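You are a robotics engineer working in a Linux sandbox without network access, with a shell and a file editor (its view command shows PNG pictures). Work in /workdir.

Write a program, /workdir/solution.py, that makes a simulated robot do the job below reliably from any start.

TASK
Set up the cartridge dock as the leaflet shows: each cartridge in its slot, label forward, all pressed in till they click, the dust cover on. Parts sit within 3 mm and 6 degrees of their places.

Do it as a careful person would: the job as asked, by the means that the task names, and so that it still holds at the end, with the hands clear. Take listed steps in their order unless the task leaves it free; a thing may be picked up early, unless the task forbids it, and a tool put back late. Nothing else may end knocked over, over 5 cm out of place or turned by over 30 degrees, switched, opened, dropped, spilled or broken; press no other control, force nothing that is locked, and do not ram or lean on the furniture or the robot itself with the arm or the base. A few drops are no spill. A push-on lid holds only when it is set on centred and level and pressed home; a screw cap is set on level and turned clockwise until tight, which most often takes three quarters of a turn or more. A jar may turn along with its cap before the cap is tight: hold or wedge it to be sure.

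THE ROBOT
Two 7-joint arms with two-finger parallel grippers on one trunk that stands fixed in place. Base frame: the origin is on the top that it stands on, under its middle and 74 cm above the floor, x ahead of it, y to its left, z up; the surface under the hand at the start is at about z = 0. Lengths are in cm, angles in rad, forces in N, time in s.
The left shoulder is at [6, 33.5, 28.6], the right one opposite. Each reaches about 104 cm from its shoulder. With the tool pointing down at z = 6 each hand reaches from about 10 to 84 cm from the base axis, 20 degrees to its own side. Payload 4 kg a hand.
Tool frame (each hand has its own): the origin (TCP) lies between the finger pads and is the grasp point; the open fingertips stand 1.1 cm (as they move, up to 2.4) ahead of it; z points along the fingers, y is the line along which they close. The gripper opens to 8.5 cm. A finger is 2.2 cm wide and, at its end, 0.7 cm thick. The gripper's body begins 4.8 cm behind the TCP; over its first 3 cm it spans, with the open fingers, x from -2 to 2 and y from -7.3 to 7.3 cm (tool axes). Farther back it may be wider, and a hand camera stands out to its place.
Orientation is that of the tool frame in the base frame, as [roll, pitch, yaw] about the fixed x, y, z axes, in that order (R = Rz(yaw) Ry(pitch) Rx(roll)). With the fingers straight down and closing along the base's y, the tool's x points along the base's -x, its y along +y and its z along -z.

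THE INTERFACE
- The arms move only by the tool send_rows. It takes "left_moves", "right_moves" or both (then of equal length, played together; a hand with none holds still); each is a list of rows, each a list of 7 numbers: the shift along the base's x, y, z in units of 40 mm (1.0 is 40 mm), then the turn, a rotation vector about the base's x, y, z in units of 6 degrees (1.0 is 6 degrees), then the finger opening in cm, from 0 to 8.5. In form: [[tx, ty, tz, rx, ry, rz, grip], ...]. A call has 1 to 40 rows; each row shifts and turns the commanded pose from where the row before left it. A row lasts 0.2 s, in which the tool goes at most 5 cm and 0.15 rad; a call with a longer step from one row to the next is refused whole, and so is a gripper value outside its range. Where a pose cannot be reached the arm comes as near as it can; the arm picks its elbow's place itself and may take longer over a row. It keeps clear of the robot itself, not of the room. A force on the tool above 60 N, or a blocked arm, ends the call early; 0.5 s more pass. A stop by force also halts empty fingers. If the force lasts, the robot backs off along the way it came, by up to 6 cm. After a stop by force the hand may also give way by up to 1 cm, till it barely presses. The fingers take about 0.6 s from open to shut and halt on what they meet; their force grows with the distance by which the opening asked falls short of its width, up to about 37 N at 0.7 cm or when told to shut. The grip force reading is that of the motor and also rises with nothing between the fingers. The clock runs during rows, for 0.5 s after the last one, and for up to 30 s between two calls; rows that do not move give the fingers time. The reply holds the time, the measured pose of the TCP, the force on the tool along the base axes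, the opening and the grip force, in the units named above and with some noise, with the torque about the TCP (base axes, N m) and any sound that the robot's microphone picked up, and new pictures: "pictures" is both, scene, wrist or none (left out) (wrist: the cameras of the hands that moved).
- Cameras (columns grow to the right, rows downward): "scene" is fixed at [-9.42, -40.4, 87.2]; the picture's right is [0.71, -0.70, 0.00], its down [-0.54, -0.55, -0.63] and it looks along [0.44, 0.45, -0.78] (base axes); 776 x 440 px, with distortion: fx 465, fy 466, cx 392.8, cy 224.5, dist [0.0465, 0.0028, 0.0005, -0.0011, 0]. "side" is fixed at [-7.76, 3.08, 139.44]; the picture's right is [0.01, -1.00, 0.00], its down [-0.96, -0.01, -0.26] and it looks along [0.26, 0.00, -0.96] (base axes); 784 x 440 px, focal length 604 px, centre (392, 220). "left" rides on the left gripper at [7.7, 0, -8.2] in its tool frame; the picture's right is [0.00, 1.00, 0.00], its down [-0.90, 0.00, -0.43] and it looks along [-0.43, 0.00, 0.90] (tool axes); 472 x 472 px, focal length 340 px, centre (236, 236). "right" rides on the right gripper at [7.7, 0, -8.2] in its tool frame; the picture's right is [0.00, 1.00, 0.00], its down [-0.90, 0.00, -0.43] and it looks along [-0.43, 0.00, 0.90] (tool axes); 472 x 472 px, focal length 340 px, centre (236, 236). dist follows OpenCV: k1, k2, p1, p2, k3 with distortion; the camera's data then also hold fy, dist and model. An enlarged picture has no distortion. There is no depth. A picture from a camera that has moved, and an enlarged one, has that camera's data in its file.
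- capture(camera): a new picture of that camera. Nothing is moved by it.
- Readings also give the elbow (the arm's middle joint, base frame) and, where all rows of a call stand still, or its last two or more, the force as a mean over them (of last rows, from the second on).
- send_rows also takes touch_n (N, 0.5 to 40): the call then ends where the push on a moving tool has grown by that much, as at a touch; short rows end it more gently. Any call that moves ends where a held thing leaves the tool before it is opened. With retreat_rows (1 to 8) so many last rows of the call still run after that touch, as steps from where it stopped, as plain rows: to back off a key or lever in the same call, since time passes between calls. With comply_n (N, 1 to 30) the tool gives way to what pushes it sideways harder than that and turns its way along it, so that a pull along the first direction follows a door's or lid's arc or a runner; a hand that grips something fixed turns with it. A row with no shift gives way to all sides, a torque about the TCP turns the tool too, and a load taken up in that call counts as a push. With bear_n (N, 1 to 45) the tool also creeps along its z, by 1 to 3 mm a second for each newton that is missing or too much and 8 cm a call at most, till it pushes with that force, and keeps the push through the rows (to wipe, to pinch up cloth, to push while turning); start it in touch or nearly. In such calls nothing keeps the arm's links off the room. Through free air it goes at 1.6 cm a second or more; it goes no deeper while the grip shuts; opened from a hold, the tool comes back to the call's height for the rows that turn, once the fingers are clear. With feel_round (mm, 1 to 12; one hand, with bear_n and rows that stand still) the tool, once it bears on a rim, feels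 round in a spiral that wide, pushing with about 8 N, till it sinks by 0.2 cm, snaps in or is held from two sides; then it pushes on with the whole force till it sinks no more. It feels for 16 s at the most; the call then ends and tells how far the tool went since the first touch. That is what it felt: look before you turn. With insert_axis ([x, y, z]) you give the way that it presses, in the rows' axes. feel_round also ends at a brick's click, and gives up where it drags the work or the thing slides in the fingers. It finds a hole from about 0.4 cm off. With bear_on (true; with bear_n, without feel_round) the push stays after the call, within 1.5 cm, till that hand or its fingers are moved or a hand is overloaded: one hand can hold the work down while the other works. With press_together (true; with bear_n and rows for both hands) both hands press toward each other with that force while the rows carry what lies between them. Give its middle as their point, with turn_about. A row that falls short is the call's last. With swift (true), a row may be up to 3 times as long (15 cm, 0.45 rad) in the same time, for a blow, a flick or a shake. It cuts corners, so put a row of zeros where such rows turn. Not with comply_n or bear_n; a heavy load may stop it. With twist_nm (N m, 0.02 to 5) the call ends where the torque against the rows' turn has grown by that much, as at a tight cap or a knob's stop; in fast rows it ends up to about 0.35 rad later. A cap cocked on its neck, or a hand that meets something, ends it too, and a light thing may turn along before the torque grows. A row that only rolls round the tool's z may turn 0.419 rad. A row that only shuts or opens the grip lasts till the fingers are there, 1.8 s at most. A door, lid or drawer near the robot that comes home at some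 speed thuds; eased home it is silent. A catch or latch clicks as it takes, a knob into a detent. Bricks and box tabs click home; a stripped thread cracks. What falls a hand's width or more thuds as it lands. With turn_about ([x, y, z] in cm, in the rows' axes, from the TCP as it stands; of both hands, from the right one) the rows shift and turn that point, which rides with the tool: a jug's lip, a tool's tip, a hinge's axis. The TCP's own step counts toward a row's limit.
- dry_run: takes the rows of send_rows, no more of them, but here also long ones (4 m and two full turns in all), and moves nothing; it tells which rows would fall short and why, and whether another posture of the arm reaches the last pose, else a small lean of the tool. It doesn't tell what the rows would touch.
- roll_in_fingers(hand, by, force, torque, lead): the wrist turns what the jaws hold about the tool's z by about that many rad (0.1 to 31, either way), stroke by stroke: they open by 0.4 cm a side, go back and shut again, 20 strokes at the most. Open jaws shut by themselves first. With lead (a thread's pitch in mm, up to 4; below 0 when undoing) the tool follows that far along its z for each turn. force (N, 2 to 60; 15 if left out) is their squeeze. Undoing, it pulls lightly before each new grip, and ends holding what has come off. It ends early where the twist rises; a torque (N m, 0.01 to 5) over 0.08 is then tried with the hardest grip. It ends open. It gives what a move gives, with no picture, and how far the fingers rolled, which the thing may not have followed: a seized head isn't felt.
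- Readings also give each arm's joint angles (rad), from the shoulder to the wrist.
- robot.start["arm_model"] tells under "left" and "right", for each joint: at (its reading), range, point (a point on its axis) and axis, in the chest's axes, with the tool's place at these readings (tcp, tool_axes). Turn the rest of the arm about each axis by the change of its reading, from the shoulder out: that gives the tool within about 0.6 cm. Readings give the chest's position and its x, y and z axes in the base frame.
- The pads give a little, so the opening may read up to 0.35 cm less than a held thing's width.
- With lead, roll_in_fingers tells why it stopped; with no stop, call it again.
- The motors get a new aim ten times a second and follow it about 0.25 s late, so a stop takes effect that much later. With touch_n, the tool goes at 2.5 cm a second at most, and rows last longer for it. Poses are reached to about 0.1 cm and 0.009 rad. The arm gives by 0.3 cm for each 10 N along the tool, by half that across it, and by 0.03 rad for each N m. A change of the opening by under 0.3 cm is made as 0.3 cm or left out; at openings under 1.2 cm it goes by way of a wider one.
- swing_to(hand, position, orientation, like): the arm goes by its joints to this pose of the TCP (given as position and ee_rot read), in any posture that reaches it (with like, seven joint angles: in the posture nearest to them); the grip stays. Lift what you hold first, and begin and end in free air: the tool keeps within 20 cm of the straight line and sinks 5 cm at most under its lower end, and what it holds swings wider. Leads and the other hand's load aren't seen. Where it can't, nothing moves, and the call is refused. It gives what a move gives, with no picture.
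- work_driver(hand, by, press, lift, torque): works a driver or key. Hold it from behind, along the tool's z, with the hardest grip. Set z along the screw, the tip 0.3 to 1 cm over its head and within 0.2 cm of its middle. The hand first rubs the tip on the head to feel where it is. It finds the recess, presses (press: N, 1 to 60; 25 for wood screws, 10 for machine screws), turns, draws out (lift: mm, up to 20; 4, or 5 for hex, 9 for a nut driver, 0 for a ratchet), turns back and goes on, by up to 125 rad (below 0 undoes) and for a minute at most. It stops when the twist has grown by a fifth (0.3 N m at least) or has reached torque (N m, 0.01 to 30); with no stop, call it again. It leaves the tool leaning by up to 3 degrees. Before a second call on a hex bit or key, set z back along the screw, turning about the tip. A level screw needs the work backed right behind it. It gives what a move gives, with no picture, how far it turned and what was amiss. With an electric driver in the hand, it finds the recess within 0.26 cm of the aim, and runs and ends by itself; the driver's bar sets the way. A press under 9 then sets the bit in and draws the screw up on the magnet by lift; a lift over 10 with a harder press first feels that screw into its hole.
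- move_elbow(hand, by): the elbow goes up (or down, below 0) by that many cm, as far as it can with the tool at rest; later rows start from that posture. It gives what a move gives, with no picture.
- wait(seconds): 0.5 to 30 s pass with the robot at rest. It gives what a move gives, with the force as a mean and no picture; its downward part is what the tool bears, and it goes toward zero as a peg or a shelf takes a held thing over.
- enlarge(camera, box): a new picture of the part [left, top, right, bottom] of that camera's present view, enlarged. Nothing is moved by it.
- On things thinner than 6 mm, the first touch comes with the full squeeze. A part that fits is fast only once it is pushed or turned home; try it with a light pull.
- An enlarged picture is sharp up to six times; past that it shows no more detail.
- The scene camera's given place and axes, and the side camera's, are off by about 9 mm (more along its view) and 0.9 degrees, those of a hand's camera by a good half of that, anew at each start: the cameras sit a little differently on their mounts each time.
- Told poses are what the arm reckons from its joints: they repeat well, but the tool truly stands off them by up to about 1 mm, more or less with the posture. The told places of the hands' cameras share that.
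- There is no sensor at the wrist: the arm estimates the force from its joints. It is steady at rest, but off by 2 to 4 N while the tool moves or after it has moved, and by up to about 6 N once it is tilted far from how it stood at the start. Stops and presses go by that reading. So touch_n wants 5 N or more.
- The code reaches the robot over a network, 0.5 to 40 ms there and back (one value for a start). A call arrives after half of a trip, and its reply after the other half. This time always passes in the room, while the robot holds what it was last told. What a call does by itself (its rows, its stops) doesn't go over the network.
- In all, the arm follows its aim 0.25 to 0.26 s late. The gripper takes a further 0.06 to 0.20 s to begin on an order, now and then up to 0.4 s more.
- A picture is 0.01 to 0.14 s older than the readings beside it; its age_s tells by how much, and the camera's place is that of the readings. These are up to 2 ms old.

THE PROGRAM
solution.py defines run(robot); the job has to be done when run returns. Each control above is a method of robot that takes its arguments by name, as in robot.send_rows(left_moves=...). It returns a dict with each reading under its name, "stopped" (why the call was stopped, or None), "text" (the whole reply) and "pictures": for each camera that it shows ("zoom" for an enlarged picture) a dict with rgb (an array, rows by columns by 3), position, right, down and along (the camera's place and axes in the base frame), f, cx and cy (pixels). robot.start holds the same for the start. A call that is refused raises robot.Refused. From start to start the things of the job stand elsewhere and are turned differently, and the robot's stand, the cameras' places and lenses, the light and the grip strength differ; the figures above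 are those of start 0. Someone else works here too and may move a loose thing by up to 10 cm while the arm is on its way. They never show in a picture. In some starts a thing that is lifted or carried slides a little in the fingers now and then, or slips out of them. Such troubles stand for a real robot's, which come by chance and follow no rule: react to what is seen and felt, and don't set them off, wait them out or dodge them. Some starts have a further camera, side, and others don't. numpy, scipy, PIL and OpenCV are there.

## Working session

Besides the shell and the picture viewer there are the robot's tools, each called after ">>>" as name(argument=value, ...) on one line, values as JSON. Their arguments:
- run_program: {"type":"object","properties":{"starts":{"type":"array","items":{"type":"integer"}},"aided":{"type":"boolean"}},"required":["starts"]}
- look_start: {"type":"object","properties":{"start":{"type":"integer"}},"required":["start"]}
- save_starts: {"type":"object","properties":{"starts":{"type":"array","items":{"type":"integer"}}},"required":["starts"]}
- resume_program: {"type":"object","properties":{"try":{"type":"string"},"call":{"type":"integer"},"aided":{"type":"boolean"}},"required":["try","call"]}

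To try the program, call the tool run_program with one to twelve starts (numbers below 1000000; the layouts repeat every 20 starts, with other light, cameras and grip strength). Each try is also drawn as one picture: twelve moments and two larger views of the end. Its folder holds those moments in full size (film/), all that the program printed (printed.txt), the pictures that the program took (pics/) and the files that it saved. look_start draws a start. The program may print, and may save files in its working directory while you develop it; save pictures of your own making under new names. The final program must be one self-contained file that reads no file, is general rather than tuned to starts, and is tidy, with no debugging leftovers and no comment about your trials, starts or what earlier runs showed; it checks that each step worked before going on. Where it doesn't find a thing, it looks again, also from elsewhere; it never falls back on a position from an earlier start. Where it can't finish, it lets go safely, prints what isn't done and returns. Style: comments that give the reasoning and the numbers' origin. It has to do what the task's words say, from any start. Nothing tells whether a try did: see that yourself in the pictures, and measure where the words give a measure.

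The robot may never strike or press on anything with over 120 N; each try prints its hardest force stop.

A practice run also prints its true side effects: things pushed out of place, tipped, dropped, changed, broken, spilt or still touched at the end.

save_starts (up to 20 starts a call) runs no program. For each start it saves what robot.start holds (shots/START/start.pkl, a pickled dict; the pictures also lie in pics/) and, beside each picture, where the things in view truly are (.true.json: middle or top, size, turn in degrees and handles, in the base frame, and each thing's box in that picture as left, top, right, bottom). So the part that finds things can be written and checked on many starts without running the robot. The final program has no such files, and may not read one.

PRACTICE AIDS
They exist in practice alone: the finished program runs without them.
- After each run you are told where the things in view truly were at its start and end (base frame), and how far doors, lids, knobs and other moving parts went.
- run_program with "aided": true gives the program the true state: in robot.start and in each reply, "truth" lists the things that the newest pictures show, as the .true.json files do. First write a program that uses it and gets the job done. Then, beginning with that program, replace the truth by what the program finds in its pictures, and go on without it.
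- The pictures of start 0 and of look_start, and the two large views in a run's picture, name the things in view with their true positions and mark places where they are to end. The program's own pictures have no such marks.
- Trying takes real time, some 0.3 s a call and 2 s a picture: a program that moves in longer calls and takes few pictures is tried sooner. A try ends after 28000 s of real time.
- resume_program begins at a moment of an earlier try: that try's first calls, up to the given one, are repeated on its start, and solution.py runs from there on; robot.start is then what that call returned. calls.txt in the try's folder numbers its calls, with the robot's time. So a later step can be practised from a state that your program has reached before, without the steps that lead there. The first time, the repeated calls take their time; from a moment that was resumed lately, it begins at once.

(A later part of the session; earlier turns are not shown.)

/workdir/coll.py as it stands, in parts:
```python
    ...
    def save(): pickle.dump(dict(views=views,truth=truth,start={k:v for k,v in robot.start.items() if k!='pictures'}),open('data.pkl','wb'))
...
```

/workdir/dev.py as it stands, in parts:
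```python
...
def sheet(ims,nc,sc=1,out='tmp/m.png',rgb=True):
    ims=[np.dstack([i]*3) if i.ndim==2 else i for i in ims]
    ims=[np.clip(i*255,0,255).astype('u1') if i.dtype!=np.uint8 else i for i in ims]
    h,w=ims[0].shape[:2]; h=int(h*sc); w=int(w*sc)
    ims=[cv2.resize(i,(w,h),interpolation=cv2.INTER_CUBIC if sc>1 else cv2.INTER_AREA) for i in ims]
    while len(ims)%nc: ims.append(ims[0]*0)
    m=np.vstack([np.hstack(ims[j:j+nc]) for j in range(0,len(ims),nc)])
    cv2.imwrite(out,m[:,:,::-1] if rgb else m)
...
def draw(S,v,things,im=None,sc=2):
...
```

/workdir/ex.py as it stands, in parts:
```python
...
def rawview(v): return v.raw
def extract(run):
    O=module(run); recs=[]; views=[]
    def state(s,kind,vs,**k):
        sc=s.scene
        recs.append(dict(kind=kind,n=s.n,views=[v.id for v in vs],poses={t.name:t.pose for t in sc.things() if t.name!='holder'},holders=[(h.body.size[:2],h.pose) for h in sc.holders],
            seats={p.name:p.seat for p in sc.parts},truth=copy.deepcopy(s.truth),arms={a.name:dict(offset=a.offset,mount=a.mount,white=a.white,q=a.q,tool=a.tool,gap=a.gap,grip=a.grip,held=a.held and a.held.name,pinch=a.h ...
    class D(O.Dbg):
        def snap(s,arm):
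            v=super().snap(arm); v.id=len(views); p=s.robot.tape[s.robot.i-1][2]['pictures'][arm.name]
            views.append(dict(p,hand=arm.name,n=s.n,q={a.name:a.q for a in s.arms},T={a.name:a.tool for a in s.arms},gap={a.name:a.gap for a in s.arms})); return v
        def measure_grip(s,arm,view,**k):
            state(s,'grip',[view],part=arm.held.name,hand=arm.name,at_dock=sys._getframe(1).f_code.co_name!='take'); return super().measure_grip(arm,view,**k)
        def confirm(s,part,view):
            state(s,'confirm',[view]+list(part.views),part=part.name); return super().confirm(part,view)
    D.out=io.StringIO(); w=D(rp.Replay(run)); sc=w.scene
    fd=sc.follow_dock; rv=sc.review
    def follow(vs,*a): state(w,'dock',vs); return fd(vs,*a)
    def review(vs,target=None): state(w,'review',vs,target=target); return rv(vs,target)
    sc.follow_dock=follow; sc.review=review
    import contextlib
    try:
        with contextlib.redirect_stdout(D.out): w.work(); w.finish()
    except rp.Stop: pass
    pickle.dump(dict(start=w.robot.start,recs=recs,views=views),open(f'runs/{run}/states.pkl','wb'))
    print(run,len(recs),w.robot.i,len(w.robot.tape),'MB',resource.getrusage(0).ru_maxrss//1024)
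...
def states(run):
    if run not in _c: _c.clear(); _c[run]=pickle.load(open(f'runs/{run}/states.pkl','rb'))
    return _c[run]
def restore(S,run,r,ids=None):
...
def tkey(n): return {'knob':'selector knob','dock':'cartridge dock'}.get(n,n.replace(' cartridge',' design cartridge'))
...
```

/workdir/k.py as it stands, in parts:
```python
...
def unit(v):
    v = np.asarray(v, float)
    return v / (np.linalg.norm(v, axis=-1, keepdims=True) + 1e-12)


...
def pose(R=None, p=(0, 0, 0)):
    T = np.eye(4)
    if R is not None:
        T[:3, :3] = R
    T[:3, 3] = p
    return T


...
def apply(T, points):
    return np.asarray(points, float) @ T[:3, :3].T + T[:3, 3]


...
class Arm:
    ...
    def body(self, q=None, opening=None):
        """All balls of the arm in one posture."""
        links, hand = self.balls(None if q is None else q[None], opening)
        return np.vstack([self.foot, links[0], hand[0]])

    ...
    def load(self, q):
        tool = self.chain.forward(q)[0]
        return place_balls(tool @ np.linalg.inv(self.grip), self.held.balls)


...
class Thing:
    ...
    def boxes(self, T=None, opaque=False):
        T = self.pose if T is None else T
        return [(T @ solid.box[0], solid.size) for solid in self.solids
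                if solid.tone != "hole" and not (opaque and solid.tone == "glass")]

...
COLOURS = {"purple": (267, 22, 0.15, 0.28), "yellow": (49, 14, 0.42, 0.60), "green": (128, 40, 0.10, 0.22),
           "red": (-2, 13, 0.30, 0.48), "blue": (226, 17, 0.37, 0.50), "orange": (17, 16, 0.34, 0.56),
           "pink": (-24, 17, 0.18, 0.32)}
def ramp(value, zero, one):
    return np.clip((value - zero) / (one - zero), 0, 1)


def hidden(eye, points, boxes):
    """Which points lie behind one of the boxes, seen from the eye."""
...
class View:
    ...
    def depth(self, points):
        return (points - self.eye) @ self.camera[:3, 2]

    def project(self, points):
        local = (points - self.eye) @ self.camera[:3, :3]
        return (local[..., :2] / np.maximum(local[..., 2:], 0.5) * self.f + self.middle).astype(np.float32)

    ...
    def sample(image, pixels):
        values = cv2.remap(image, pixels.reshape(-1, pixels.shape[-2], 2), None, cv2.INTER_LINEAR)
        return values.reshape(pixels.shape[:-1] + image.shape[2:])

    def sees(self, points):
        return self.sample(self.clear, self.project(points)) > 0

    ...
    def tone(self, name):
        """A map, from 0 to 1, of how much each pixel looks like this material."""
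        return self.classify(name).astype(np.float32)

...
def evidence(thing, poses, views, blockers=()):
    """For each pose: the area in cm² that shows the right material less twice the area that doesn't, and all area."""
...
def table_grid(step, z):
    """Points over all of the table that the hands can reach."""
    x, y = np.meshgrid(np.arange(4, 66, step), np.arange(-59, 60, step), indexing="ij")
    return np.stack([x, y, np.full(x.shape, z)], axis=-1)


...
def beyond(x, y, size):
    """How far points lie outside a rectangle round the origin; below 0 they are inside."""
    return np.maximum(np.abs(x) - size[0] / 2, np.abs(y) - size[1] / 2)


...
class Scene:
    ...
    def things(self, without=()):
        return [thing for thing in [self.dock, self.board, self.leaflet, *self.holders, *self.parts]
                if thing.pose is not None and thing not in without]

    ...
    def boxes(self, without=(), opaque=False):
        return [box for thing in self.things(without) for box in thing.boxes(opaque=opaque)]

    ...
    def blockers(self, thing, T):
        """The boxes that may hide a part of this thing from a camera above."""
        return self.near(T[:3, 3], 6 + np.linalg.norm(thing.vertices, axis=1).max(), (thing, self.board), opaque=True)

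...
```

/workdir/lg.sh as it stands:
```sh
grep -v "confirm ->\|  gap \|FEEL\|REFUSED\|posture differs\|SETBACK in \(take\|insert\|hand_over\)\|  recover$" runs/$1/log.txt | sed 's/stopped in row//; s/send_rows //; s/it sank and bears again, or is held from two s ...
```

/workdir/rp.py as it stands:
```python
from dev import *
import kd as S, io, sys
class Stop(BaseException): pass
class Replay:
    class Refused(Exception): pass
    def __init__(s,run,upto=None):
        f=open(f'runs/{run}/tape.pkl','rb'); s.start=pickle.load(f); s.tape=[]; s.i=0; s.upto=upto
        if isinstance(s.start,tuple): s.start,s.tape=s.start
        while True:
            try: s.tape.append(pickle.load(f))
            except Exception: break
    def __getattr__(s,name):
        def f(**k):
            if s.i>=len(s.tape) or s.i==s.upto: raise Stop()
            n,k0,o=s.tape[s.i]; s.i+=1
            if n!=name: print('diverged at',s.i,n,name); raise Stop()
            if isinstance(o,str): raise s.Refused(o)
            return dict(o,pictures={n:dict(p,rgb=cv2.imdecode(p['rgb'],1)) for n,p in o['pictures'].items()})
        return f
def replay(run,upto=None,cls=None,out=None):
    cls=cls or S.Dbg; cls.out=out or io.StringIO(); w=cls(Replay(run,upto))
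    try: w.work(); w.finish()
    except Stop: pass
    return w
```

```bash
cd /workdir; sh lg.sh 017_start41 180 | sed -n '/locate orange/,$p' | head -70
```

```text
 373  671.4 c  43  locate orange
 383  691.7 c  44  locate -> true [13.6, -21.1, 1.2] t76 err [0.02, 0.01, -0.08] t-0.1 y-0.0
 384  701.0 c  44  take left orange w4.2 play1.2 tilt2 area0.46
 398  722.9 c  47  set_down left
 409  744.3 c  47    let_go off dock [ 31.93 179.89]
 409  744.3 c  47  locate orange
 459  820.8 c  51    survey
 485  861.7 c  54    survey
 548  973.2 c  61    SETBACK in locate the orange was not found none
Setback: the orange was not found.
 549  975.9 c  61  locate orange
 549  975.9 c  61    survey
 585 1042.8 c  65    survey
 661 1166.1 c  74    SETBACK in locate the orange was not found none
Setback: the orange was not found.
 662 1169.2 c  74  locate orange
 662 1169.2 c  74    survey
 715 1265.0 c  81    survey
 780 1369.9 c  89    SETBACK in locate the orange was not found none
Setback: the orange was not found.
 781 1372.4 c  89  locate orange
 781 1372.4 c  89    survey
 836 1452.5 c  96    survey
 880 1514.9 c 101    SETBACK in locate the orange was not found none
Setback: the orange was not found.
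 881 1520.7 c 101  locate orange
 881 1520.7 c 101    survey
 979 1682.8 c 113    SETBACK in locate the orange was not found none
Setback: the orange was not found.
 980 1685.2 c 113  locate orange
 980 1685.2 c 113    survey
1033 1759.3 c 121    survey
1087 1846.8 c 126    SETBACK in locate the orange was not found none
Setback: the orange was not found.
1088 1849.2 c 126  locate orange
1088 1849.2 c 126    survey
1141 1922.6 c 133    survey
1185 1987.6 c 138    SETBACK in locate the orange was not found none
Setback: the orange was not found.
1186 1992.9 c 138  locate orange
1186 1992.9 c 138    survey
1254 2103.3 c 148    survey
1298 2168.3 c 151    SETBACK in locate the orange was not found none
Setback: the orange was not found.
1299 2172.5 c 151  locate orange
1299 2172.5 c 151    survey
1351 2261.3 c 159    survey
1413 2360.9 c 166    SETBACK in locate the orange was not found none
Setback: the orange was not found.
1414 2364.0 c 166  locate orange
1414 2364.0 c 166    survey
1460 2438.0 c 171    survey
1504 2496.8 c 176    SETBACK in locate the orange was not found none
Setback: the orange was not found.
1505 2502.2 c 176  locate orange
1505 2502.2 c 176    survey
1576 2616.0 c 186    survey
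1630 2694.7 c 192    SETBACK in locate the orange was not found none
Setback: the orange was not found.
1631 2697.2 c 192  locate orange
1631 2697.2 c 192    survey
1694 2783.5 c 200    survey
1738 2843.0 c 205    SETBACK in locate the orange was not found none
Setback: the orange was not found.
1739 2848.3 c 205  locate orange
1739 2848.3 c 205    survey
1826 2988.7 c 218    survey
1870 3051.2 c 222    SETBACK in locate the orange was not found none
Setback: the orange was not found.
1871 3056.3 c 222  finish
```

```bash
cd /workdir; for s in 40 22 44 45 46 52; do echo == $s; sh lg.sh 017_start$s 220 | grep -B1 "^Setback" | grep -v '^--'; done
```

```text
== 40
  66  120.4 c  18      SETBACK in confirm the purple is not where it was true [19.5, 32.2, 1.7] t90 err [4.19, 3.17, 0.0] t0.0 y0.1
Setback: the purple is not where it was.
== 22
 243  396.4 c  28  insert right
Setback: the green slipped out of the right hand.
 327  531.3 c  35  take right red w5.6 play1.2 tilt2 area0.71
Setback: the red slipped out of the right hand.
 488  788.8 c  48  hand_over left
Setback: the orange slipped out of the left hand.
 583  933.6 c  54  insert right
Setback: the link stick slipped out of the right hand.
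== 44
 156  259.3 c  24  insert left
Setback: the yellow slipped out of the left hand.
 515  848.8 c  52  take left knob w2.7 play1.2 tilt1 area0.62
Setback: the knob slipped out of the left hand.
 552  914.4 c  56  take left knob w2.7 play1.2 tilt1 area0.62
Setback: the left hand fell short of its goal.
 576  957.6 c  60  take left knob w2.7 play1.2 tilt0 area0.62
Setback: the left hand fell short of its goal.
 597  995.6 c  62  take left knob w2.7 play1.2 tilt1 area0.62
Setback: the left hand fell short of its goal.
== 45
  93  163.4 c  20  insert left
Setback: the purple slipped out of the left hand.
 309  528.0 c  36  take right red w4.2 play1.2 tilt1 area0.79
Setback: the red slipped out of the right hand.
== 46
  64  116.9 c  18      SETBACK in confirm the purple is not where it was true [9.0, 23.6, 0.8] t90 err [6.86, -5.16, 0.85] t11.8 y4.9
Setback: the purple is not where it was.
 538  897.5 c  56  take left dust cover w1.4 play1.2 tilt1 area0.65
Setback: the dust cover slipped out of the left hand.
 609 1004.4 c  59      SETBACK in press the dust cover did not go home true [36.0, 10.3, 7.7] t0 err [-0.1, 0.18, 0.38] t0.8 y-0.5
Setback: the dust cover did not go home.
== 52
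  67  126.2 c  19      SETBACK in confirm the blue is not where it was true [23.0, 26.1, 1.7] t90 err [-0.03, 0.07, 0.04] t-2.6 y0.4
Setback: the blue is not where it was.
  85  159.2 c  22      SETBACK in confirm the blue is not where it was true [23.0, 26.1, 1.7] t90 err [-0.03, 0.04, 0.12] t-2.8 y0.3
Setback: the blue is not where it was.
 274  471.9 c  35      SETBACK in press the green did not go home true [38.3, -0.2, 6.2] t6 err [0.07, -0.07, -0.02] t-2.0 y-0.1
Setback: the green did not go home.
 292  501.1 c  36      SETBACK in press the green did not go home true [38.3, -0.2, 6.2] t7 err [0.06, -0.03, -0.01] t-2.3 y0.1
Setback: the green did not go home.
 430  749.1 c  46      SETBACK in confirm the blue is not where it was true [12.7, 23.9, 0.8] t90 err [-0.04, 0.08, 0.08] t-0.6 y0.1
Setback: the blue is not where it was.
 449  783.9 c  47      SETBACK in confirm the blue is not where it was true [12.7, 23.9, 0.8] t90 err [-0.04, 0.06, 0.09] t-0.0 y0.1
Setback: the blue is not where it was.
 469  818.8 c  49      SETBACK in confirm the blue is not where it was true [12.7, 23.9, 0.8] t90 err [-0.06, 0.05, 0.12] t-0.5 y0.1
Setback: the blue is not where it was.
```

```bash
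cd /workdir; cat src/50_views.py; sed -i 's/        def confirm(s,part,view):/        def call(s,c,**k):\n            if s.n>LIM: raise rp.Stop()\n            return super().call(c,**k)\n        def confirm(s,part,view):/; s/^def extract(run):/def extract(run,LIM=int(__import__("os").environ.get("LIM",9999))):/' ex.py; LIM=550 python ex.py 017_start41; python ex.py 017_start52 017_start44
```

```text
# ----------------------------------------------------------------------------- pictures
# Hue of each plastic once white is balanced, how far it may stray, and the saturations between which it
# begins to count. Blue has to beat the board (up to 0.38) and orange the wooden table (up to 0.48).
COLOURS = {"purple": (267, 22, 0.15, 0.28), "yellow": (49, 14, 0.42, 0.60), "green": (128, 40, 0.10, 0.22),
           "red": (-2, 13, 0.30, 0.48), "blue": (226, 17, 0.37, 0.50), "orange": (17, 16, 0.34, 0.56),
           "pink": (-24, 17, 0.18, 0.32)}


def ramp(value, zero, one):
    return np.clip((value - zero) / (one - zero), 0, 1)


def hidden(eye, points, boxes):
    """Which points lie behind one of the boxes, seen from the eye."""
    covered = np.zeros((points - eye).shape[:-1], bool)
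    for T, size in boxes:
        start, way = (eye - T[:3, 3]) @ T[:3, :3], (points - eye) @ T[:3, :3] + 1e-9
        middle, half = -start / way, np.asarray(size) / 2 / np.abs(way)
        near, far = middle - half, middle + half
        enter = np.maximum(np.maximum(near[..., 0], near[..., 1]), near[..., 2])
        leave = np.minimum(np.minimum(far[..., 0], far[..., 1]), far[..., 2])
        covered |= (enter < leave) & (enter < 0.993) & (leave > 0)
    return covered


class View:
    """One picture from a hand camera, with all that is needed to measure in it."""

    def __init__(self, picture, arm):
        self.arm, self.tool, self.rgb = arm, arm.tool, picture["rgb"]
        axes = np.column_stack([picture["right"], picture["down"], picture["along"]])
        self.told = pose(Rot.from_matrix(axes).as_matrix(), picture["position"])
        self.f, self.middle = picture["f"], np.array([picture["cx"], picture["cy"]]) - 0.5
        links, hand = (balls[0] for balls in arm.balls())
        self.fingers = np.split(hand[:2 * FINGER_BALLS], 2)
        self.robot = np.vstack([links, arm.foot, arm.other.body(), MAST])
        self.develop()

    def develop(self):
        """Applies the camera's white balance and its place."""
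        self.image = cv2.GaussianBlur(self.rgb.astype(np.float32), (0, 0), 0.8) / self.arm.white.astype(np.float32)
        self.place()

    def place(self):
        """Applies the camera's place on its mount and blanks out the robot."""
        self.camera = shift(self.arm.offset) @ self.told @ self.arm.mount
        self.eye = self.camera[:3, 3]
        self.clear = np.zeros(self.rgb.shape[:2], np.uint8)
        self.clear[2:-20, 2:-2] = 1         # the palm shows in the lowest rows
        for balls in [*self.robot[:, None], *(part for finger in self.fingers for part in np.split(finger, [29]))]:
            balls = balls[self.depth(balls[:, :3]) > balls[:, 3]]
            if len(balls):
                rim = balls[:, None, :3] + (balls[:, None, 3:] + 0.08) * (circle(12) @ self.camera[:3, :2].T)
                self.paint(self.clear, rim.reshape(-1, 3), 0)

    def paint(self, mask, points, value):
        cv2.fillConvexPoly(mask, cv2.convexHull(self.project(points).round().astype(np.int32)), value)

    def depth(self, points):
        return (points - self.eye) @ self.camera[:3, 2]

    def project(self, points):
        local = (points - self.eye) @ self.camera[:3, :3]
        return (local[..., :2] / np.maximum(local[..., 2:], 0.5) * self.f + self.middle).astype(np.float32)

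    def rays(self, pixels):
        return np.concatenate([(pixels - self.middle) / self.f, np.ones(pixels.shape[:-1] + (1,))], axis=-1)

    @staticmethod
    def sample(image, pixels):
        values = cv2.remap(image, pixels.reshape(-1, pixels.shape[-2], 2), None, cv2.INTER_LINEAR)
        return values.reshape(pixels.shape[:-1] + image.shape[2:])

    def sees(self, points):
        return self.sample(self.clear, self.project(points)) > 0

    @functools.lru_cache(maxsize=80)        # a map takes up nearly a megabyte
    def tone(self, name):
        """A map, from 0 to 1, of how much each pixel looks like this material."""
        return self.classify(name).astype(np.float32)

    def classify(self, name):
        r, g, b = cv2.split(self.image)
        if name == "value":
            return np.maximum(np.maximum(r, g), b)
        if name == "least":
            return np.minimum(np.minimum(r, g), b)
        if name == "hue":
            return np.degrees(np.arctan2(0.866 * (g - b), r - (g + b) / 2))
        if name == "saturation":    # the 0.03 keeps the grain of black things from passing for colour
            return (self.tone("value") - self.tone("least")) / (self.tone("value") + 0.03)
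        if name == "shade":         # brightness against the surroundings, over 5 cm at the table's distance
            size, value = int(5 * self.f / max(self.eye[2] - 2, 12)) | 1, self.tone("value")
            around = cv2.morphologyEx(value, cv2.MORPH_CLOSE, np.ones((size, size)))
            return value / np.maximum(around, 0.7 * np.percentile(value[::8, ::8], 65))
        saturation = self.tone("saturation")
        if name in COLOURS or name == "board":
            hue, spread, low, high = COLOURS.get(name, (216, 25, 0.08, 0.22))
            match = ramp(np.abs((self.tone("hue") - hue + 180) % 360 - 180), spread, spread * 0.6) * ramp(saturation, low, high)
            return match if name == "board" else np.maximum(match, self.tone("dim"))
        if name == "dim":           # a side face takes on the colour of what is near it, so it counts neither way
            return 0.5 * ramp(self.tone("shade"), 0.8, 0.65) * ramp(saturation, 0.15, 0.3)
        grey = ramp(saturation, 0.30, 0.16)
        if name == "black":
            # A shadow is as dark as glossy black plastic, but it keeps its colour. Where two colours meet,
            # they mix to a thin grey line, which the opening removes.
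            black = np.maximum(ramp(self.tone("shade"), 0.85, 0.62) * grey,
                               ramp(self.tone("shade"), 0.52, 0.34) * ramp(saturation, 0.55, 0.4))
            return cv2.morphologyEx(black, cv2.MORPH_OPEN, np.ones((3, 3)))
        if name == "glass":         # the cover pulls whatever lies behind it towards a middle grey
            return cv2.GaussianBlur(1.5 - 3.5 * saturation - 3 * np.maximum(self.tone("least") - 0.5, 0), (0, 0), 1.0)
        if name == "pit":           # a small hole that is darker still than the black plastic round it
            value = cv2.GaussianBlur(self.tone("value"), (0, 0), 1.0)
            size = int(1.1 * self.f / max(self.eye[2] - 2, 12)) | 1
            return ramp(value / (cv2.morphologyEx(value, cv2.MORPH_CLOSE, np.ones((size, size))) + 1e-3), 0.9, 0.65)
        if name == "hole":
            return ramp(self.tone("shade"), 0.9, 0.6)
        if name == "metal":         # the stick's plug; what is black may be a socket that hides it
            return np.maximum(self.tone("pale"), 0.5 * self.tone("black"))
        if name == "pale":
            return np.maximum(grey * ramp(self.tone("value"), 0.25, 0.42), self.tone("dim"))
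        return grey * ramp(self.tone("least"), 0.40, 0.62)      # white


def balance(views):
    """The colour of white in these views. The white deck may be overexposed; the blue board never is."""
    pixels = np.vstack([view.rgb[::4, ::4][view.clear[::4, ::4] > 0] for view in views]).astype(float)
    order = np.argsort((pixels[:, 2] + 1) / (pixels[:, 0] + 1))
    board = np.median(pixels[order[int(0.86 * len(order)):int(0.97 * len(order))]], axis=0)
    return board / [0.478, 0.596, 0.75]     # the board's colour, measured against the deck
017_start41 48 551 1872 MB 592
017_start52 76 743 743 MB 445
017_start44 76 716 716 MB 762
```

```bash
cd /workdir; cat > d8.py <<'E'
from ex import *
import k as S
run='017_start41'
R=[r for r in states(run)['recs'] if r['kind']=='review' and r['n']>409]
for r in R: print(r['n'],r['target'],len(r['views']), r['poses'].get('orange cartridge'))
r=R[0]
w,V,P=restore(S,run,r)
p=P['orange cartridge']; print(r['truth']['orange design cartridge'])
ims=[draw(S,v,[(t,t.pose) for t in w.scene.things()],sc=1) for v in V]+[v.tone('orange') for v in V]
sheet(ims,len(V),1)
E
python d8.py
```

```text
419 [23.995 30.011  1.658] 3 [[ 0.    -0.     1.    23.995]
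 [-0.002 -1.    -0.    30.011]
 [ 1.    -0.002 -0.     1.658]
 [ 0.     0.     0.     1.   ]]
431 [ 9.6 25.7 11.2] 3 None
441 [ 5.4 25.   9.1] 3 None
450 [36.   3.   4.3] 3 None
459 [28.5 14.5 11.2] 3 None
485 None 8 None
531 None 14 None
541 [ 27.8 -32.4   4.9] 3 None
548 [ 14.5 -35.2   3.5] 2 None
{'name': 'orange design cartridge', 'centre': [23.3, 30.0, 1.7], 'size': [4.2, 1.6, 5.6], 'yaw': 90.0, 'tilt': 90, 'foot_top_z': [0.9, 2.5], 'n': 419}
```

View /workdir/tmp/m.png

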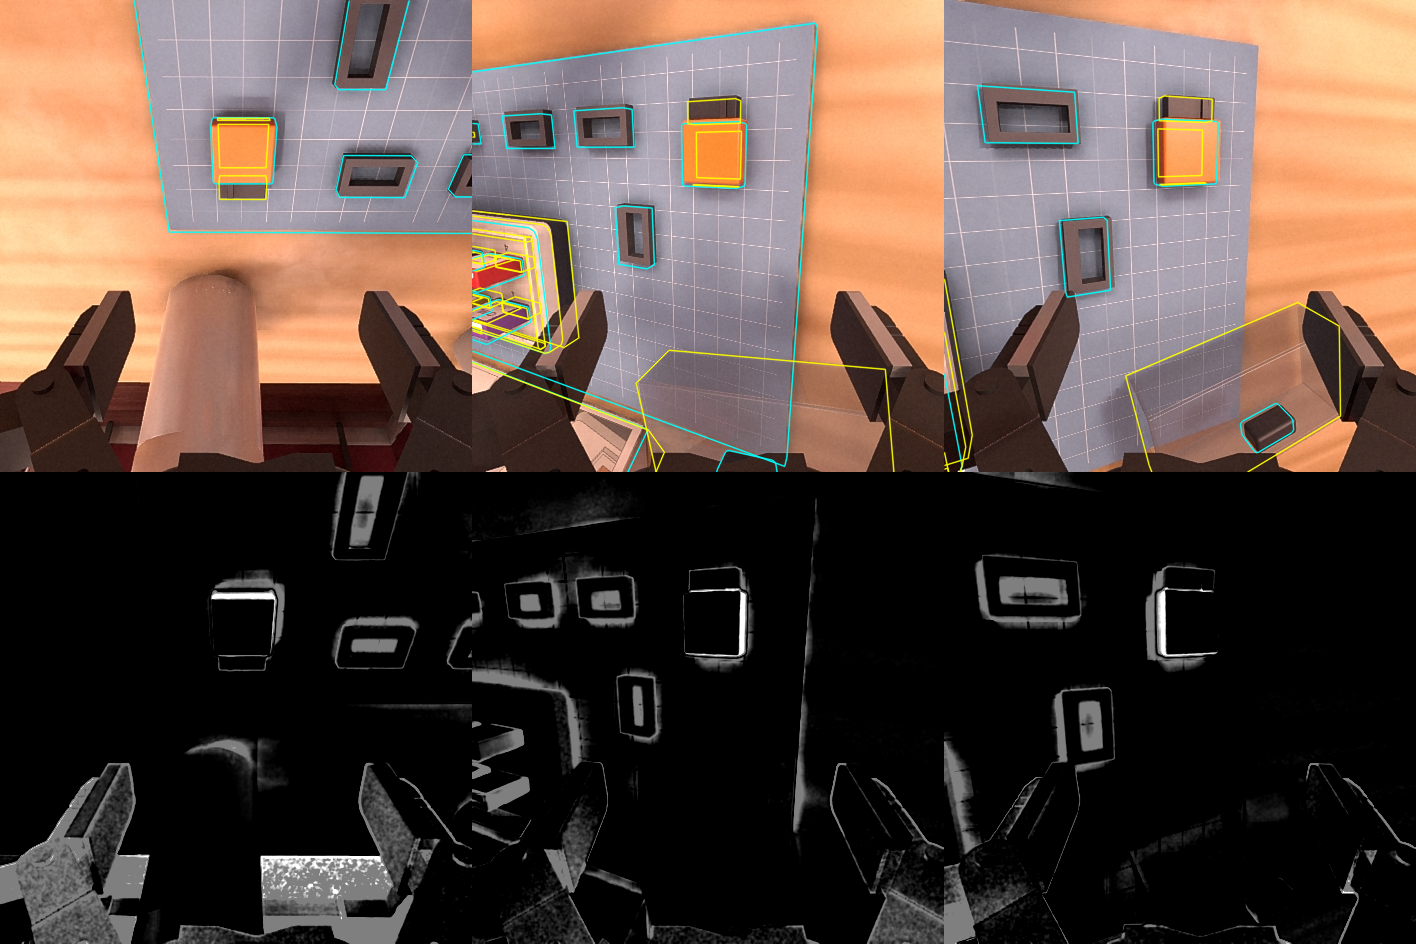

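```bash
cd /workdir; (for r in 016_start28 016_start31 016_start33 016_start34 016_start35 016_start36 016_start37 016_start38; do python ex.py $r; done > tmp/e1.txt 2>&1 &
for r in 016_start39 017_start40 017_start22 017_start43 017_start45 017_start46 017_start47 017_start50; do python ex.py $r; done > tmp/e2.txt 2>&1; wait); cat tmp/e1.txt tmp/e2.txt
```

```text
016_start28 55 554 554 MB 431
016_start31 63 598 598 MB 431
016_start33 72 687 687 MB 452
016_start34 57 551 551 MB 430
016_start35 62 607 631 MB 428
016_start36 63 618 618 MB 431
016_start37 63 604 604 MB 432
016_start38 59 563 563 MB 428
016_start39 62 606 606 MB 431
017_start40 62 606 606 MB 432
017_start22 78 758 758 MB 460
017_start43 62 604 604 MB 434
017_start45 69 677 677 MB 442
017_start46 67 641 641 MB 451
017_start47 57 563 563 MB 429
017_start50 63 624 624 MB 436
```

```bash
cd /workdir; cat > col.py <<'E'
from ex import *
import k as S, glob, os
rows=[]
for f in sorted(glob.glob('runs/01[5-7]*/states.pkl')):
    run=f.split('/')[1]; seen=set()
    for r in states(run)['recs']:
        if r['kind'] not in('confirm','grip','dock'): continue
        w,V,P=restore(S,run,r,[i for i in r['views'] if i not in seen]); seen|=set(r['views']); sc=w.scene
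        for v in V:
            raw=cv2.GaussianBlur(v.rgb.astype(np.float32),(0,0),0.8)
            for p in sc.parts[:7]:
                if p.pose is None or (p.arm and v is not V[0]): continue
                t=r['truth'].get(tkey(p.name))
                if not t or np.linalg.norm(S.apply(p.pose,p.middle)-t['centre'])>0.4 or v.depth(p.pose[:3,3])<5: continue
                for n,face in p.body.faces:
                    sp=S.apply(p.pose,p.body.spots[p.body.normals@n>0]); N=p.pose[:3,:3]@n
                    if not len(sp) or S.unit(v.eye-sp[0])@N<0.35: continue
                    ok=v.sees(sp)&~S.hidden(v.eye,sp,sc.blockers(p,p.pose))
                    if ok.sum()<8 or ok.mean()<.6 or (n@S.X<-.5 and 'cart' in p.name): continue
                    rows.append((run,p.body.tone,N[2],*np.median(v.sample(raw,v.project(sp))[ok],axis=0),*v.arm.white))
            g=S.table_grid(4,0).reshape(-1,3); g=g[(g[:,0]>10)&(g[:,0]<48)]
            g=g[v.depth(g)>5]
            if not len(g): continue
            ok=v.sees(g)&~S.hidden(v.eye,g,[(T,np.add(s,2)) for T,s in sc.boxes()])
            for c in v.sample(raw,v.project(g))[ok][::5]: rows.append((run,'wood',1,*c,*v.arm.white))
pickle.dump(rows,open('tmp/col.pkl','wb')); print(len(rows))
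E
time python col.py; cat > col2.py <<'E'
from dev import *
import matplotlib; matplotlib.use('Agg'); import matplotlib.pyplot as plt
rows=pickle.load(open('tmp/col.pkl','rb'))
run=np.array([r[0] for r in rows]); tone=np.array([r[1] for r in rows]); A=np.array([r[2:] for r in rows],float)
nz,raw,wh=A[:,0],A[:,1:4],A[:,4:]; c=raw/wh
hue=np.degrees(np.arctan2(.866*(c[:,1]-c[:,2]),c[:,0]-(c[:,1]+c[:,2])/2)); sat=(c.max(1)-c.min(1))/(c.max(1)+.03)
clip=raw.max(1)>250
for t in np.unique(tone):
    for name,m in(('top',(nz>.6)&~clip),('side',(nz<.6)&~clip),('clip',clip)):
        m=m&(tone==t)
        if m.sum(): print(t,name,m.sum(),'rgb',np.median(c[m],0),'hue',np.percentile(hue[m],[1,10,50,90,99]).round(0),'sat',np.percentile(sat[m],[1,10,50,90,99]).round(2),'g/b',np.percentile(c[m,1]/c[m,2],[1,10,50,90,99]).round(2),'g',np.percentile(c[m,1],[1,50,99]).round(2))
for r in np.unique(run): print(r,np.unique(wh[run==r].round(0),axis=0).tolist(),clip[run==r].mean().round(2),np.median(c[(run==r)&(tone=='wood')],0))
E
python col2.py 2>&1 | tail -70
```

```text
15306
Traceback (most recent call last):
  File "/workdir/col2.py", line 2, in <module>
    import matplotlib; matplotlib.use('Agg'); import matplotlib.pyplot as plt
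    ^^^^^^^^^^^^^^^^^
ModuleNotFoundError: No module named 'matplotlib'
real	2m43.470s
user	4m55.443s
sys	0m4.045s
```

```bash
cd /workdir; sed -i '/matplotlib/d' col2.py; python col2.py
```

```text
blue top 732 rgb [0.309 0.427 0.755] hue [-146. -137. -135. -132. -124.] sat [0.2  0.37 0.55 0.66 0.69] g/b [0.49 0.51 0.57 0.71 0.89] g [0.23 0.43 0.82]
blue side 521 rgb [0.177 0.218 0.357] hue [-147. -137. -132. -115.  -16.] sat [0.05 0.11 0.45 0.66 0.71] g/b [0.45 0.48 0.62 0.89 0.96] g [0.11 0.22 0.42]
green top 685 rgb [0.338 0.58  0.377] hue [ 63. 123. 128. 141. 164.] sat [0.1  0.22 0.41 0.47 0.49] g/b [1.01 1.17 1.58 1.76 1.87] g [0.34 0.58 0.85]
green side 302 rgb [0.212 0.314 0.213] hue [-169.  106.  121.  152.  167.] sat [0.05 0.1  0.33 0.44 0.49] g/b [0.95 1.04 1.48 1.7  1.9 ] g [0.16 0.31 0.55]
orange top 609 rgb [0.904 0.515 0.257] hue [-18.  14.  23.  25.  27.] sat [0.06 0.39 0.69 0.78 0.83] g/b [0.98 1.18 1.96 2.79 3.61] g [0.29 0.51 0.85]
orange side 449 rgb [0.46  0.274 0.151] hue [-78.   7.  20.  24.  48.] sat [0.07 0.2  0.65 0.78 0.83] g/b [0.88 1.04 1.77 2.72 3.78] g [0.12 0.27 0.52]
orange clip 62 rgb [0.965 0.614 0.34 ] hue [19. 22. 25. 28. 31.] sat [0.36 0.45 0.63 0.76 0.79] g/b [1.24 1.34 1.8  2.54 3.02] g [0.47 0.61 0.8 ]
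pink top 713 rgb [0.877 0.529 0.666] hue [-65. -32. -24. -14.   2.] sat [0.19 0.27 0.39 0.44 0.47] g/b [0.74 0.75 0.78 0.89 1.02] g [0.16 0.53 0.75]
pink side 812 rgb [0.498 0.286 0.387] hue [-61. -35. -27. -16.  -3.] sat [0.16 0.34 0.42 0.47 0.59] g/b [0.66 0.7  0.73 0.84 0.93] g [0.15 0.29 0.45]
pink clip 26 rgb [0.95  0.602 0.781] hue [-49. -37. -29. -26. -26.] sat [0.25 0.28 0.35 0.41 0.43] g/b [0.74 0.74 0.78 0.81 0.82] g [0.47 0.6  0.76]
purple top 662 rgb [0.501 0.368 0.676] hue [-119. -103.  -93.  -89.  134.] sat [0.16 0.28 0.44 0.52 0.54] g/b [0.43 0.46 0.54 0.71 1.18] g [0.15 0.37 0.65]
purple side 308 rgb [0.307 0.218 0.368] hue [-119.  -93.  -83.  -58.   -4.] sat [0.07 0.2  0.36 0.49 0.52] g/b [0.43 0.48 0.62 0.81 0.97] g [0.09 0.22 0.36]
red top 642 rgb [0.791 0.309 0.331] hue [-27.  -8.  -3.  -2.  15.] sat [0.13 0.35 0.59 0.7  0.74] g/b [0.83 0.88 0.92 0.95 1.41] g [0.17 0.31 0.71]
red side 533 rgb [0.387 0.177 0.187] hue [-131.  -36.   -3.    2.   13.] sat [0.05 0.13 0.54 0.67 0.73] g/b [0.69 0.78 0.94 1.03 1.32] g [0.06 0.18 0.42]
red clip 9 rgb [0.922 0.511 0.536] hue [-148.  -38.   -5.   -3.   -2.] sat [0.21 0.3  0.42 0.56 0.68] g/b [0.89 0.91 0.93 0.95 0.96] g [0.26 0.51 1.21]
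wood top 7100 rgb [0.68  0.541 0.415] hue [19. 25. 28. 33. 36.] sat [0.22 0.28 0.37 0.43 0.47] g/b [1.15 1.21 1.3  1.38 1.43] g [0.23 0.54 0.92]
wood clip 113 rgb [0.976 0.904 0.763] hue [31. 32. 38. 53. 91.] sat [0.13 0.17 0.23 0.26 0.33] g/b [1.15 1.17 1.19 1.22 1.27] g [0.64 0.9  1.01]
yellow top 694 rgb [0.87  0.753 0.271] hue [40. 45. 49. 51. 59.] sat [0.09 0.37 0.67 0.78 0.82] g/b [1.08 1.45 2.84 4.3  5.51] g [0.43 0.75 0.97]
yellow side 294 rgb [0.418 0.367 0.165] hue [-82.  37.  46.  51.  59.] sat [0.06 0.21 0.61 0.69 0.76] g/b [0.93 1.2  2.41 3.04 4.1 ] g [0.17 0.37 0.61]
yellow clip 40 rgb [0.964 0.896 0.359] hue [49. 51. 54. 58. 61.] sat [0.18 0.38 0.61 0.69 0.75] g/b [1.22 1.56 2.45 3.31 4.13] g [0.74 0.9  1.01]
015_start21 [[243.0, 220.0, 212.0], [253.0, 227.0, 215.0]] 0.02 [0.679 0.553 0.431]
015_start23 [[247.0, 221.0, 213.0], [257.0, 228.0, 217.0]] 0.01 [0.633 0.497 0.384]
015_start25 [[192.0, 171.0, 164.0], [215.0, 198.0, 189.0]] 0.0 [0.696 0.561 0.435]
015_start26 [[211.0, 185.0, 184.0], [215.0, 196.0, 191.0]] 0.0 [0.674 0.534 0.405]
015_start29 [[232.0, 206.0, 192.0], [253.0, 213.0, 193.0]] 0.01 [0.653 0.511 0.393]
015_start30 [[228.0, 195.0, 173.0], [238.0, 206.0, 191.0]] 0.0 [0.669 0.535 0.409]
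016_start28 [[211.0, 190.0, 180.0], [253.0, 208.0, 191.0]] 0.04 [0.724 0.586 0.461]
016_start31 [[264.0, 227.0, 212.0], [276.0, 247.0, 231.0]] 0.07 [0.648 0.51  0.391]
016_start32 [[186.0, 164.0, 157.0], [220.0, 206.0, 199.0]] 0.0 [0.695 0.527 0.404]
016_start33 [[203.0, 171.0, 164.0], [220.0, 200.0, 185.0]] 0.0 [0.792 0.657 0.489]
016_start34 [[230.0, 200.0, 184.0], [238.0, 206.0, 195.0]] 0.0 [0.678 0.54  0.416]
016_start35 [[209.0, 188.0, 180.0], [211.0, 183.0, 168.0]] 0.0 [0.699 0.547 0.42 ]
016_start36 [[236.0, 201.0, 187.0], [243.0, 213.0, 196.0]] 0.02 [0.72  0.596 0.448]
016_start37 [[209.0, 180.0, 164.0], [264.0, 233.0, 221.0]] 0.03 [0.656 0.505 0.379]
016_start38 [[234.0, 215.0, 216.0], [243.0, 225.0, 224.0]] 0.01 [0.649 0.508 0.381]
016_start39 [[195.0, 178.0, 173.0], [215.0, 173.0, 155.0]] 0.0 [0.71  0.563 0.429]
017_start22 [[211.0, 180.0, 169.0], [224.0, 195.0, 183.0]] 0.0 [0.724 0.583 0.451]
017_start40 [[230.0, 203.0, 201.0], [247.0, 223.0, 219.0]] 0.0 [0.669 0.545 0.427]
017_start41 [[257.0, 227.0, 215.0], [333.0, 258.0, 223.0]] 0.1 [0.641 0.514 0.391]
017_start43 [[241.0, 221.0, 213.0], [257.0, 232.0, 223.0]] 0.02 [0.688 0.55  0.429]
017_start44 [[180.0, 159.0, 155.0], [238.0, 208.0, 195.0]] 0.0 [0.746 0.603 0.449]
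017_start45 [[249.0, 225.0, 217.0], [251.0, 228.0, 220.0]] 0.02 [0.699 0.575 0.457]
017_start46 [[272.0, 218.0, 192.0], [276.0, 232.0, 207.0]] 0.06 [0.672 0.55  0.421]
017_start47 [[197.0, 183.0, 183.0], [215.0, 193.0, 192.0]] 0.0 [0.672 0.52  0.396]
017_start50 [[257.0, 223.0, 200.0], [268.0, 247.0, 231.0]] 0.03 [0.674 0.541 0.42 ]
017_start52 [[218.0, 191.0, 181.0], [234.0, 216.0, 208.0]] 0.0 [0.68  0.535 0.409]
```

```bash
cd /workdir; cat > d11.py <<'E'
from ex import *
import k as S
run='017_start52'; ims=[]; ms=[]
for r in states(run)['recs']:
    if r['kind']=='confirm' and r['n'] in (67,85,430,449,469):
        w,V,P=restore(S,run,r,r['views'][:1]); v=V[0]; p=P['blue cartridge']
        print(r['n'],p.pose[:3,3],r['truth']['blue design cartridge']['centre'],S.evidence(p,p.pose[None],[v],w.scene.blockers(p,p.pose)))
        ims.append(draw(S,v,[(p,p.pose)],sc=1)); ms.append(v.tone('blue'))
        px=v.project(S.apply(p.pose,p.body.spots[(p.body.normals@p.pose[2,:3])>0.1])); print(np.median(v.sample(v.image,px),0),np.median(v.sample(v.tone('saturation'),px)),np.median(v.sample(v.tone('hue'),px)))
sheet(ims+ms,len(ims),.65)
E
python d11.py
```

```text
67 [11.949 23.972  0.619] [12.7, 23.9, 0.8] (array([-9.925]), array([12.384]))
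[0.345 0.339 0.369] 0.101080626 -115.919106
85 [11.949 23.972  0.619] [12.7, 23.9, 0.8] (array([-10.29]), array([11.408]))
[0.358 0.352 0.381] 0.09331289 -112.51039
430 [11.965 23.939  0.886] [12.7, 23.9, 0.8] (array([-28.861]), array([35.3]))
[0.54  0.619 0.851] 0.3581149 -134.92421
449 [11.957 23.918  0.89 ] [12.7, 23.9, 0.8] (array([-29.466]), array([35.306]))
[0.515 0.593 0.82 ] 0.35901457 -134.70355
469 [11.938 23.915  0.928] [12.7, 23.9, 0.8] (array([-28.663]), array([35.254]))
[0.562 0.648 0.893] 0.3604465 -134.83652
```

View /workdir/tmp/m.png

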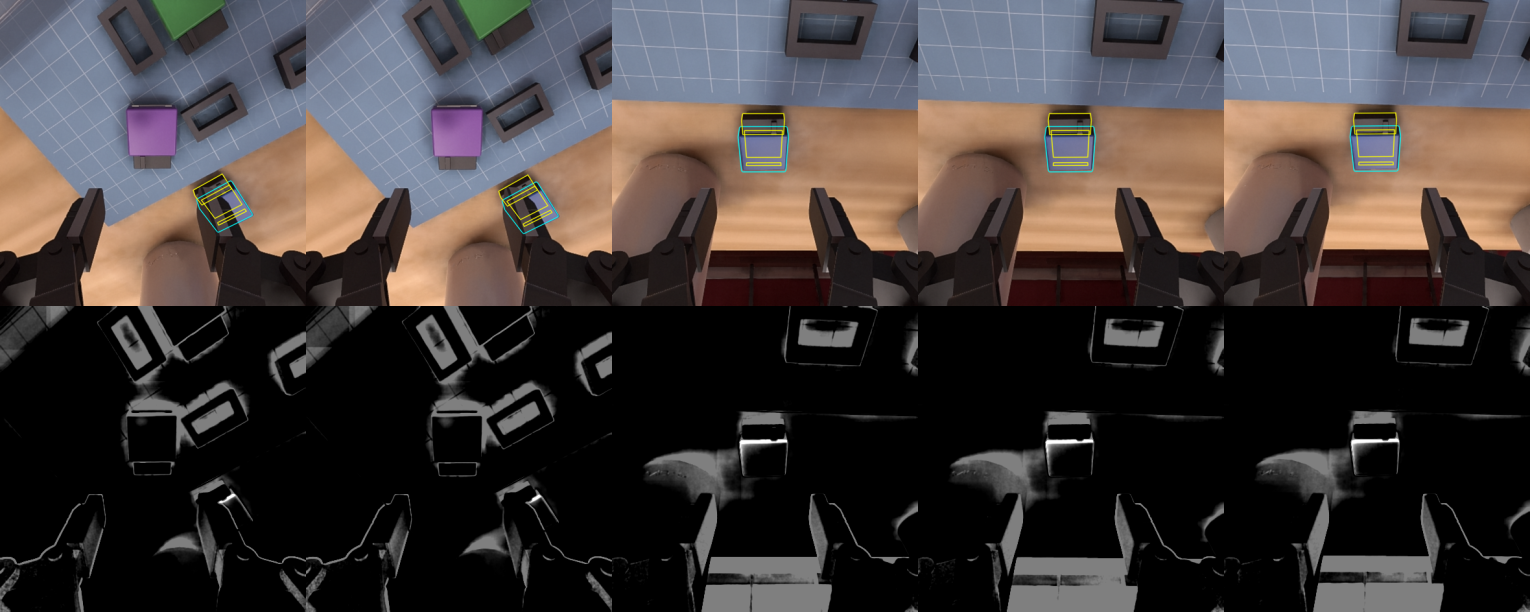

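```bash
cd /workdir; cat > col3.py <<'E'
from ex import *
import k as S, glob, os
rows=[]
for f in sorted(glob.glob('runs/01[5-7]*/states.pkl')):
    run=f.split('/')[1]
    for r in [r for r in states(run)['recs'] if r['kind']=='review'][1::2]:
        w,V,P=restore(S,run,r,r['views'][:3]); sc=w.scene
        if any(p.pose is None for p in sc.parts): continue
        for v in V:
            g=S.table_grid(1.7,0.9).reshape(-1,3); g=g[S.beyond(*S.apply(np.linalg.inv(sc.board.pose),g).T[:2],(31,65))<0]
            g=g[v.depth(g)>5]
            if not len(g): continue
            ok=v.sees(g)&~S.hidden(v.eye,g,[(T,np.add(s,1)) for T,s in sc.boxes((sc.board,))])
            rows.append(v.sample(v.image,v.project(g))[ok])
c=np.vstack(rows); np.save('tmp/board.npy',c)
E
python col3.py; cat > col4.py <<'E'
from dev import *
def hs(c): return np.degrees(np.arctan2(.866*(c[:,1]-c[:,2]),c[:,0]-(c[:,1]+c[:,2])/2))%360,(c.max(1)-c.min(1))/(c.max(1)+.03)
c=np.load('tmp/board.npy'); h,s=hs(c)
hb,sb=[200,212,215,218,221,224,227,230,235,245],[.1,.2,.25,.3,.35,.4,.45,.5,1]
print(sb); print((np.histogram2d(h,s,[hb,sb])[0]/len(h)*1000).round().astype(int))
rows=pickle.load(open('tmp/col.pkl','rb')); tone=np.array([r[1] for r in rows]); A=np.array([r[2:] for r in rows],float); c=A[:,1:4]/A[:,4:]
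m=(tone=='blue')&(A[:,0]>.6); h,s=hs(c[m]); print((np.histogram2d(h,s,[hb,sb])[0]/len(h)*1000).round().astype(int))
import k as S
def match(c,t):
    h,s=hs(c); hue,sp,lo,hi=S.COLOURS[t]; return S.ramp(np.abs((h-hue+180)%360-180),sp,sp*.6)*S.ramp(s,lo,hi)
ok=(A[:,1:4].max(1)<250)&(A[:,0]>.6)
for level in (9,.9,.77,.7):
  for cap in (0,1.15,1.25,1.35) if level<9 else (0,):
    d=c.copy(); cl=d[:,0]>level; d[cl,0]=level
    if cap:
        lo,st=d[:,1:].min(1),np.abs(d[:,1]-d[:,2]); warm=lo+2.5*st
        d[:,0]=np.where(cl,np.maximum(level,np.where(warm<cap,warm,lo+1.25*st)),d[:,0])
    print(level,cap,*[f'{a[:3]}>{b[:3]} {match(d[ok&(tone==a)],b).mean():.2f}' for a,b in [('orange',)*2,('yellow',)*2,('pink',)*2,('red',)*2,('orange','yellow'),('yellow','orange'),('wood','orange'),('wood','yellow'),('pink','purple'),('pink','red')]])
E
python col4.py
```

```text
[0.1, 0.2, 0.25, 0.3, 0.35, 0.4, 0.45, 0.5, 1]
[[  0   0   1  18   2   0   0   0]
 [  0   0  10 378 104   0   0   0]
 [  0   0   9 301  94   0   0   0]
 [  0   0   8  58   8   0   0   0]
 [  0   0   3   3   0   0   0   0]
 [  0   0   0   0   0   0   0   0]
 [  0   0   0   0   0   0   0   0]
 [  0   0   0   0   0   0   0   0]
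 [  0   0   0   0   0   0   0   0]]
[[  1   0   1   0   0   0   0   0]
 [  3   8   1   0   0   0   0   0]
 [  1   4   1   0   0   0   0   0]
 [  1   1   1   0   0   0   0   1]
 [  0   0   1   1   0   0   5 231]
 [  0   0   0   5  36  68  70 380]
 [  0   0   1  29  26  44  19  33]
 [  0   1   3   3   0   3   3   0]
 [  1   1   0   0   0   1   0   0]]
9 0 ora>ora 0.84 yel>yel 0.74 pin>pin 0.84 red>red 0.83 ora>yel 0.00 yel>ora 0.00 woo>ora 0.15 woo>yel 0.00 pin>pur 0.00 pin>red 0.01
0.9 0 ora>ora 0.73 yel>yel 0.70 pin>pin 0.77 red>red 0.82 ora>yel 0.00 yel>ora 0.00 woo>ora 0.15 woo>yel 0.00 pin>pur 0.00 pin>red 0.01
0.9 1.15 ora>ora 0.82 yel>yel 0.74 pin>pin 0.85 red>red 0.82 ora>yel 0.00 yel>ora 0.00 woo>ora 0.16 woo>yel 0.00 pin>pur 0.00 pin>red 0.01
0.9 1.25 ora>ora 0.83 yel>yel 0.74 pin>pin 0.86 red>red 0.82 ora>yel 0.00 yel>ora 0.00 woo>ora 0.16 woo>yel 0.00 pin>pur 0.00 pin>red 0.01
0.9 1.35 ora>ora 0.83 yel>yel 0.74 pin>pin 0.86 red>red 0.82 ora>yel 0.00 yel>ora 0.01 woo>ora 0.16 woo>yel 0.00 pin>pur 0.00 pin>red 0.01
0.77 0 ora>ora 0.36 yel>yel 0.37 pin>pin 0.45 red>red 0.77 ora>yel 0.07 yel>ora 0.00 woo>ora 0.15 woo>yel 0.00 pin>pur 0.02 pin>red 0.00
0.77 1.15 ora>ora 0.82 yel>yel 0.74 pin>pin 0.86 red>red 0.77 ora>yel 0.01 yel>ora 0.01 woo>ora 0.20 woo>yel 0.00 pin>pur 0.00 pin>red 0.00
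0.77 1.25 ora>ora 0.83 yel>yel 0.73 pin>pin 0.87 red>red 0.77 ora>yel 0.00 yel>ora 0.03 woo>ora 0.20 woo>yel 0.00 pin>pur 0.00 pin>red 0.00
0.77 1.35 ora>ora 0.83 yel>yel 0.69 pin>pin 0.87 red>red 0.77 ora>yel 0.00 yel>ora 0.09 woo>ora 0.20 woo>yel 0.00 pin>pur 0.00 pin>red 0.00
0.7 0 ora>ora 0.20 yel>yel 0.17 pin>pin 0.22 red>red 0.73 ora>yel 0.24 yel>ora 0.00 woo>ora 0.15 woo>yel 0.00 pin>pur 0.06 pin>red 0.00
0.7 1.15 ora>ora 0.81 yel>yel 0.74 pin>pin 0.86 red>red 0.73 ora>yel 0.01 yel>ora 0.03 woo>ora 0.23 woo>yel 0.00 pin>pur 0.00 pin>red 0.00
0.7 1.25 ora>ora 0.82 yel>yel 0.72 pin>pin 0.88 red>red 0.73 ora>yel 0.00 yel>ora 0.07 woo>ora 0.23 woo>yel 0.00 pin>pur 0.00 pin>red 0.00
0.7 1.35 ora>ora 0.82 yel>yel 0.66 pin>pin 0.88 red>red 0.73 ora>yel 0.00 yel>ora 0.14 woo>ora 0.24 woo>yel 0.00 pin>pur 0.00 pin>red 0.00
```

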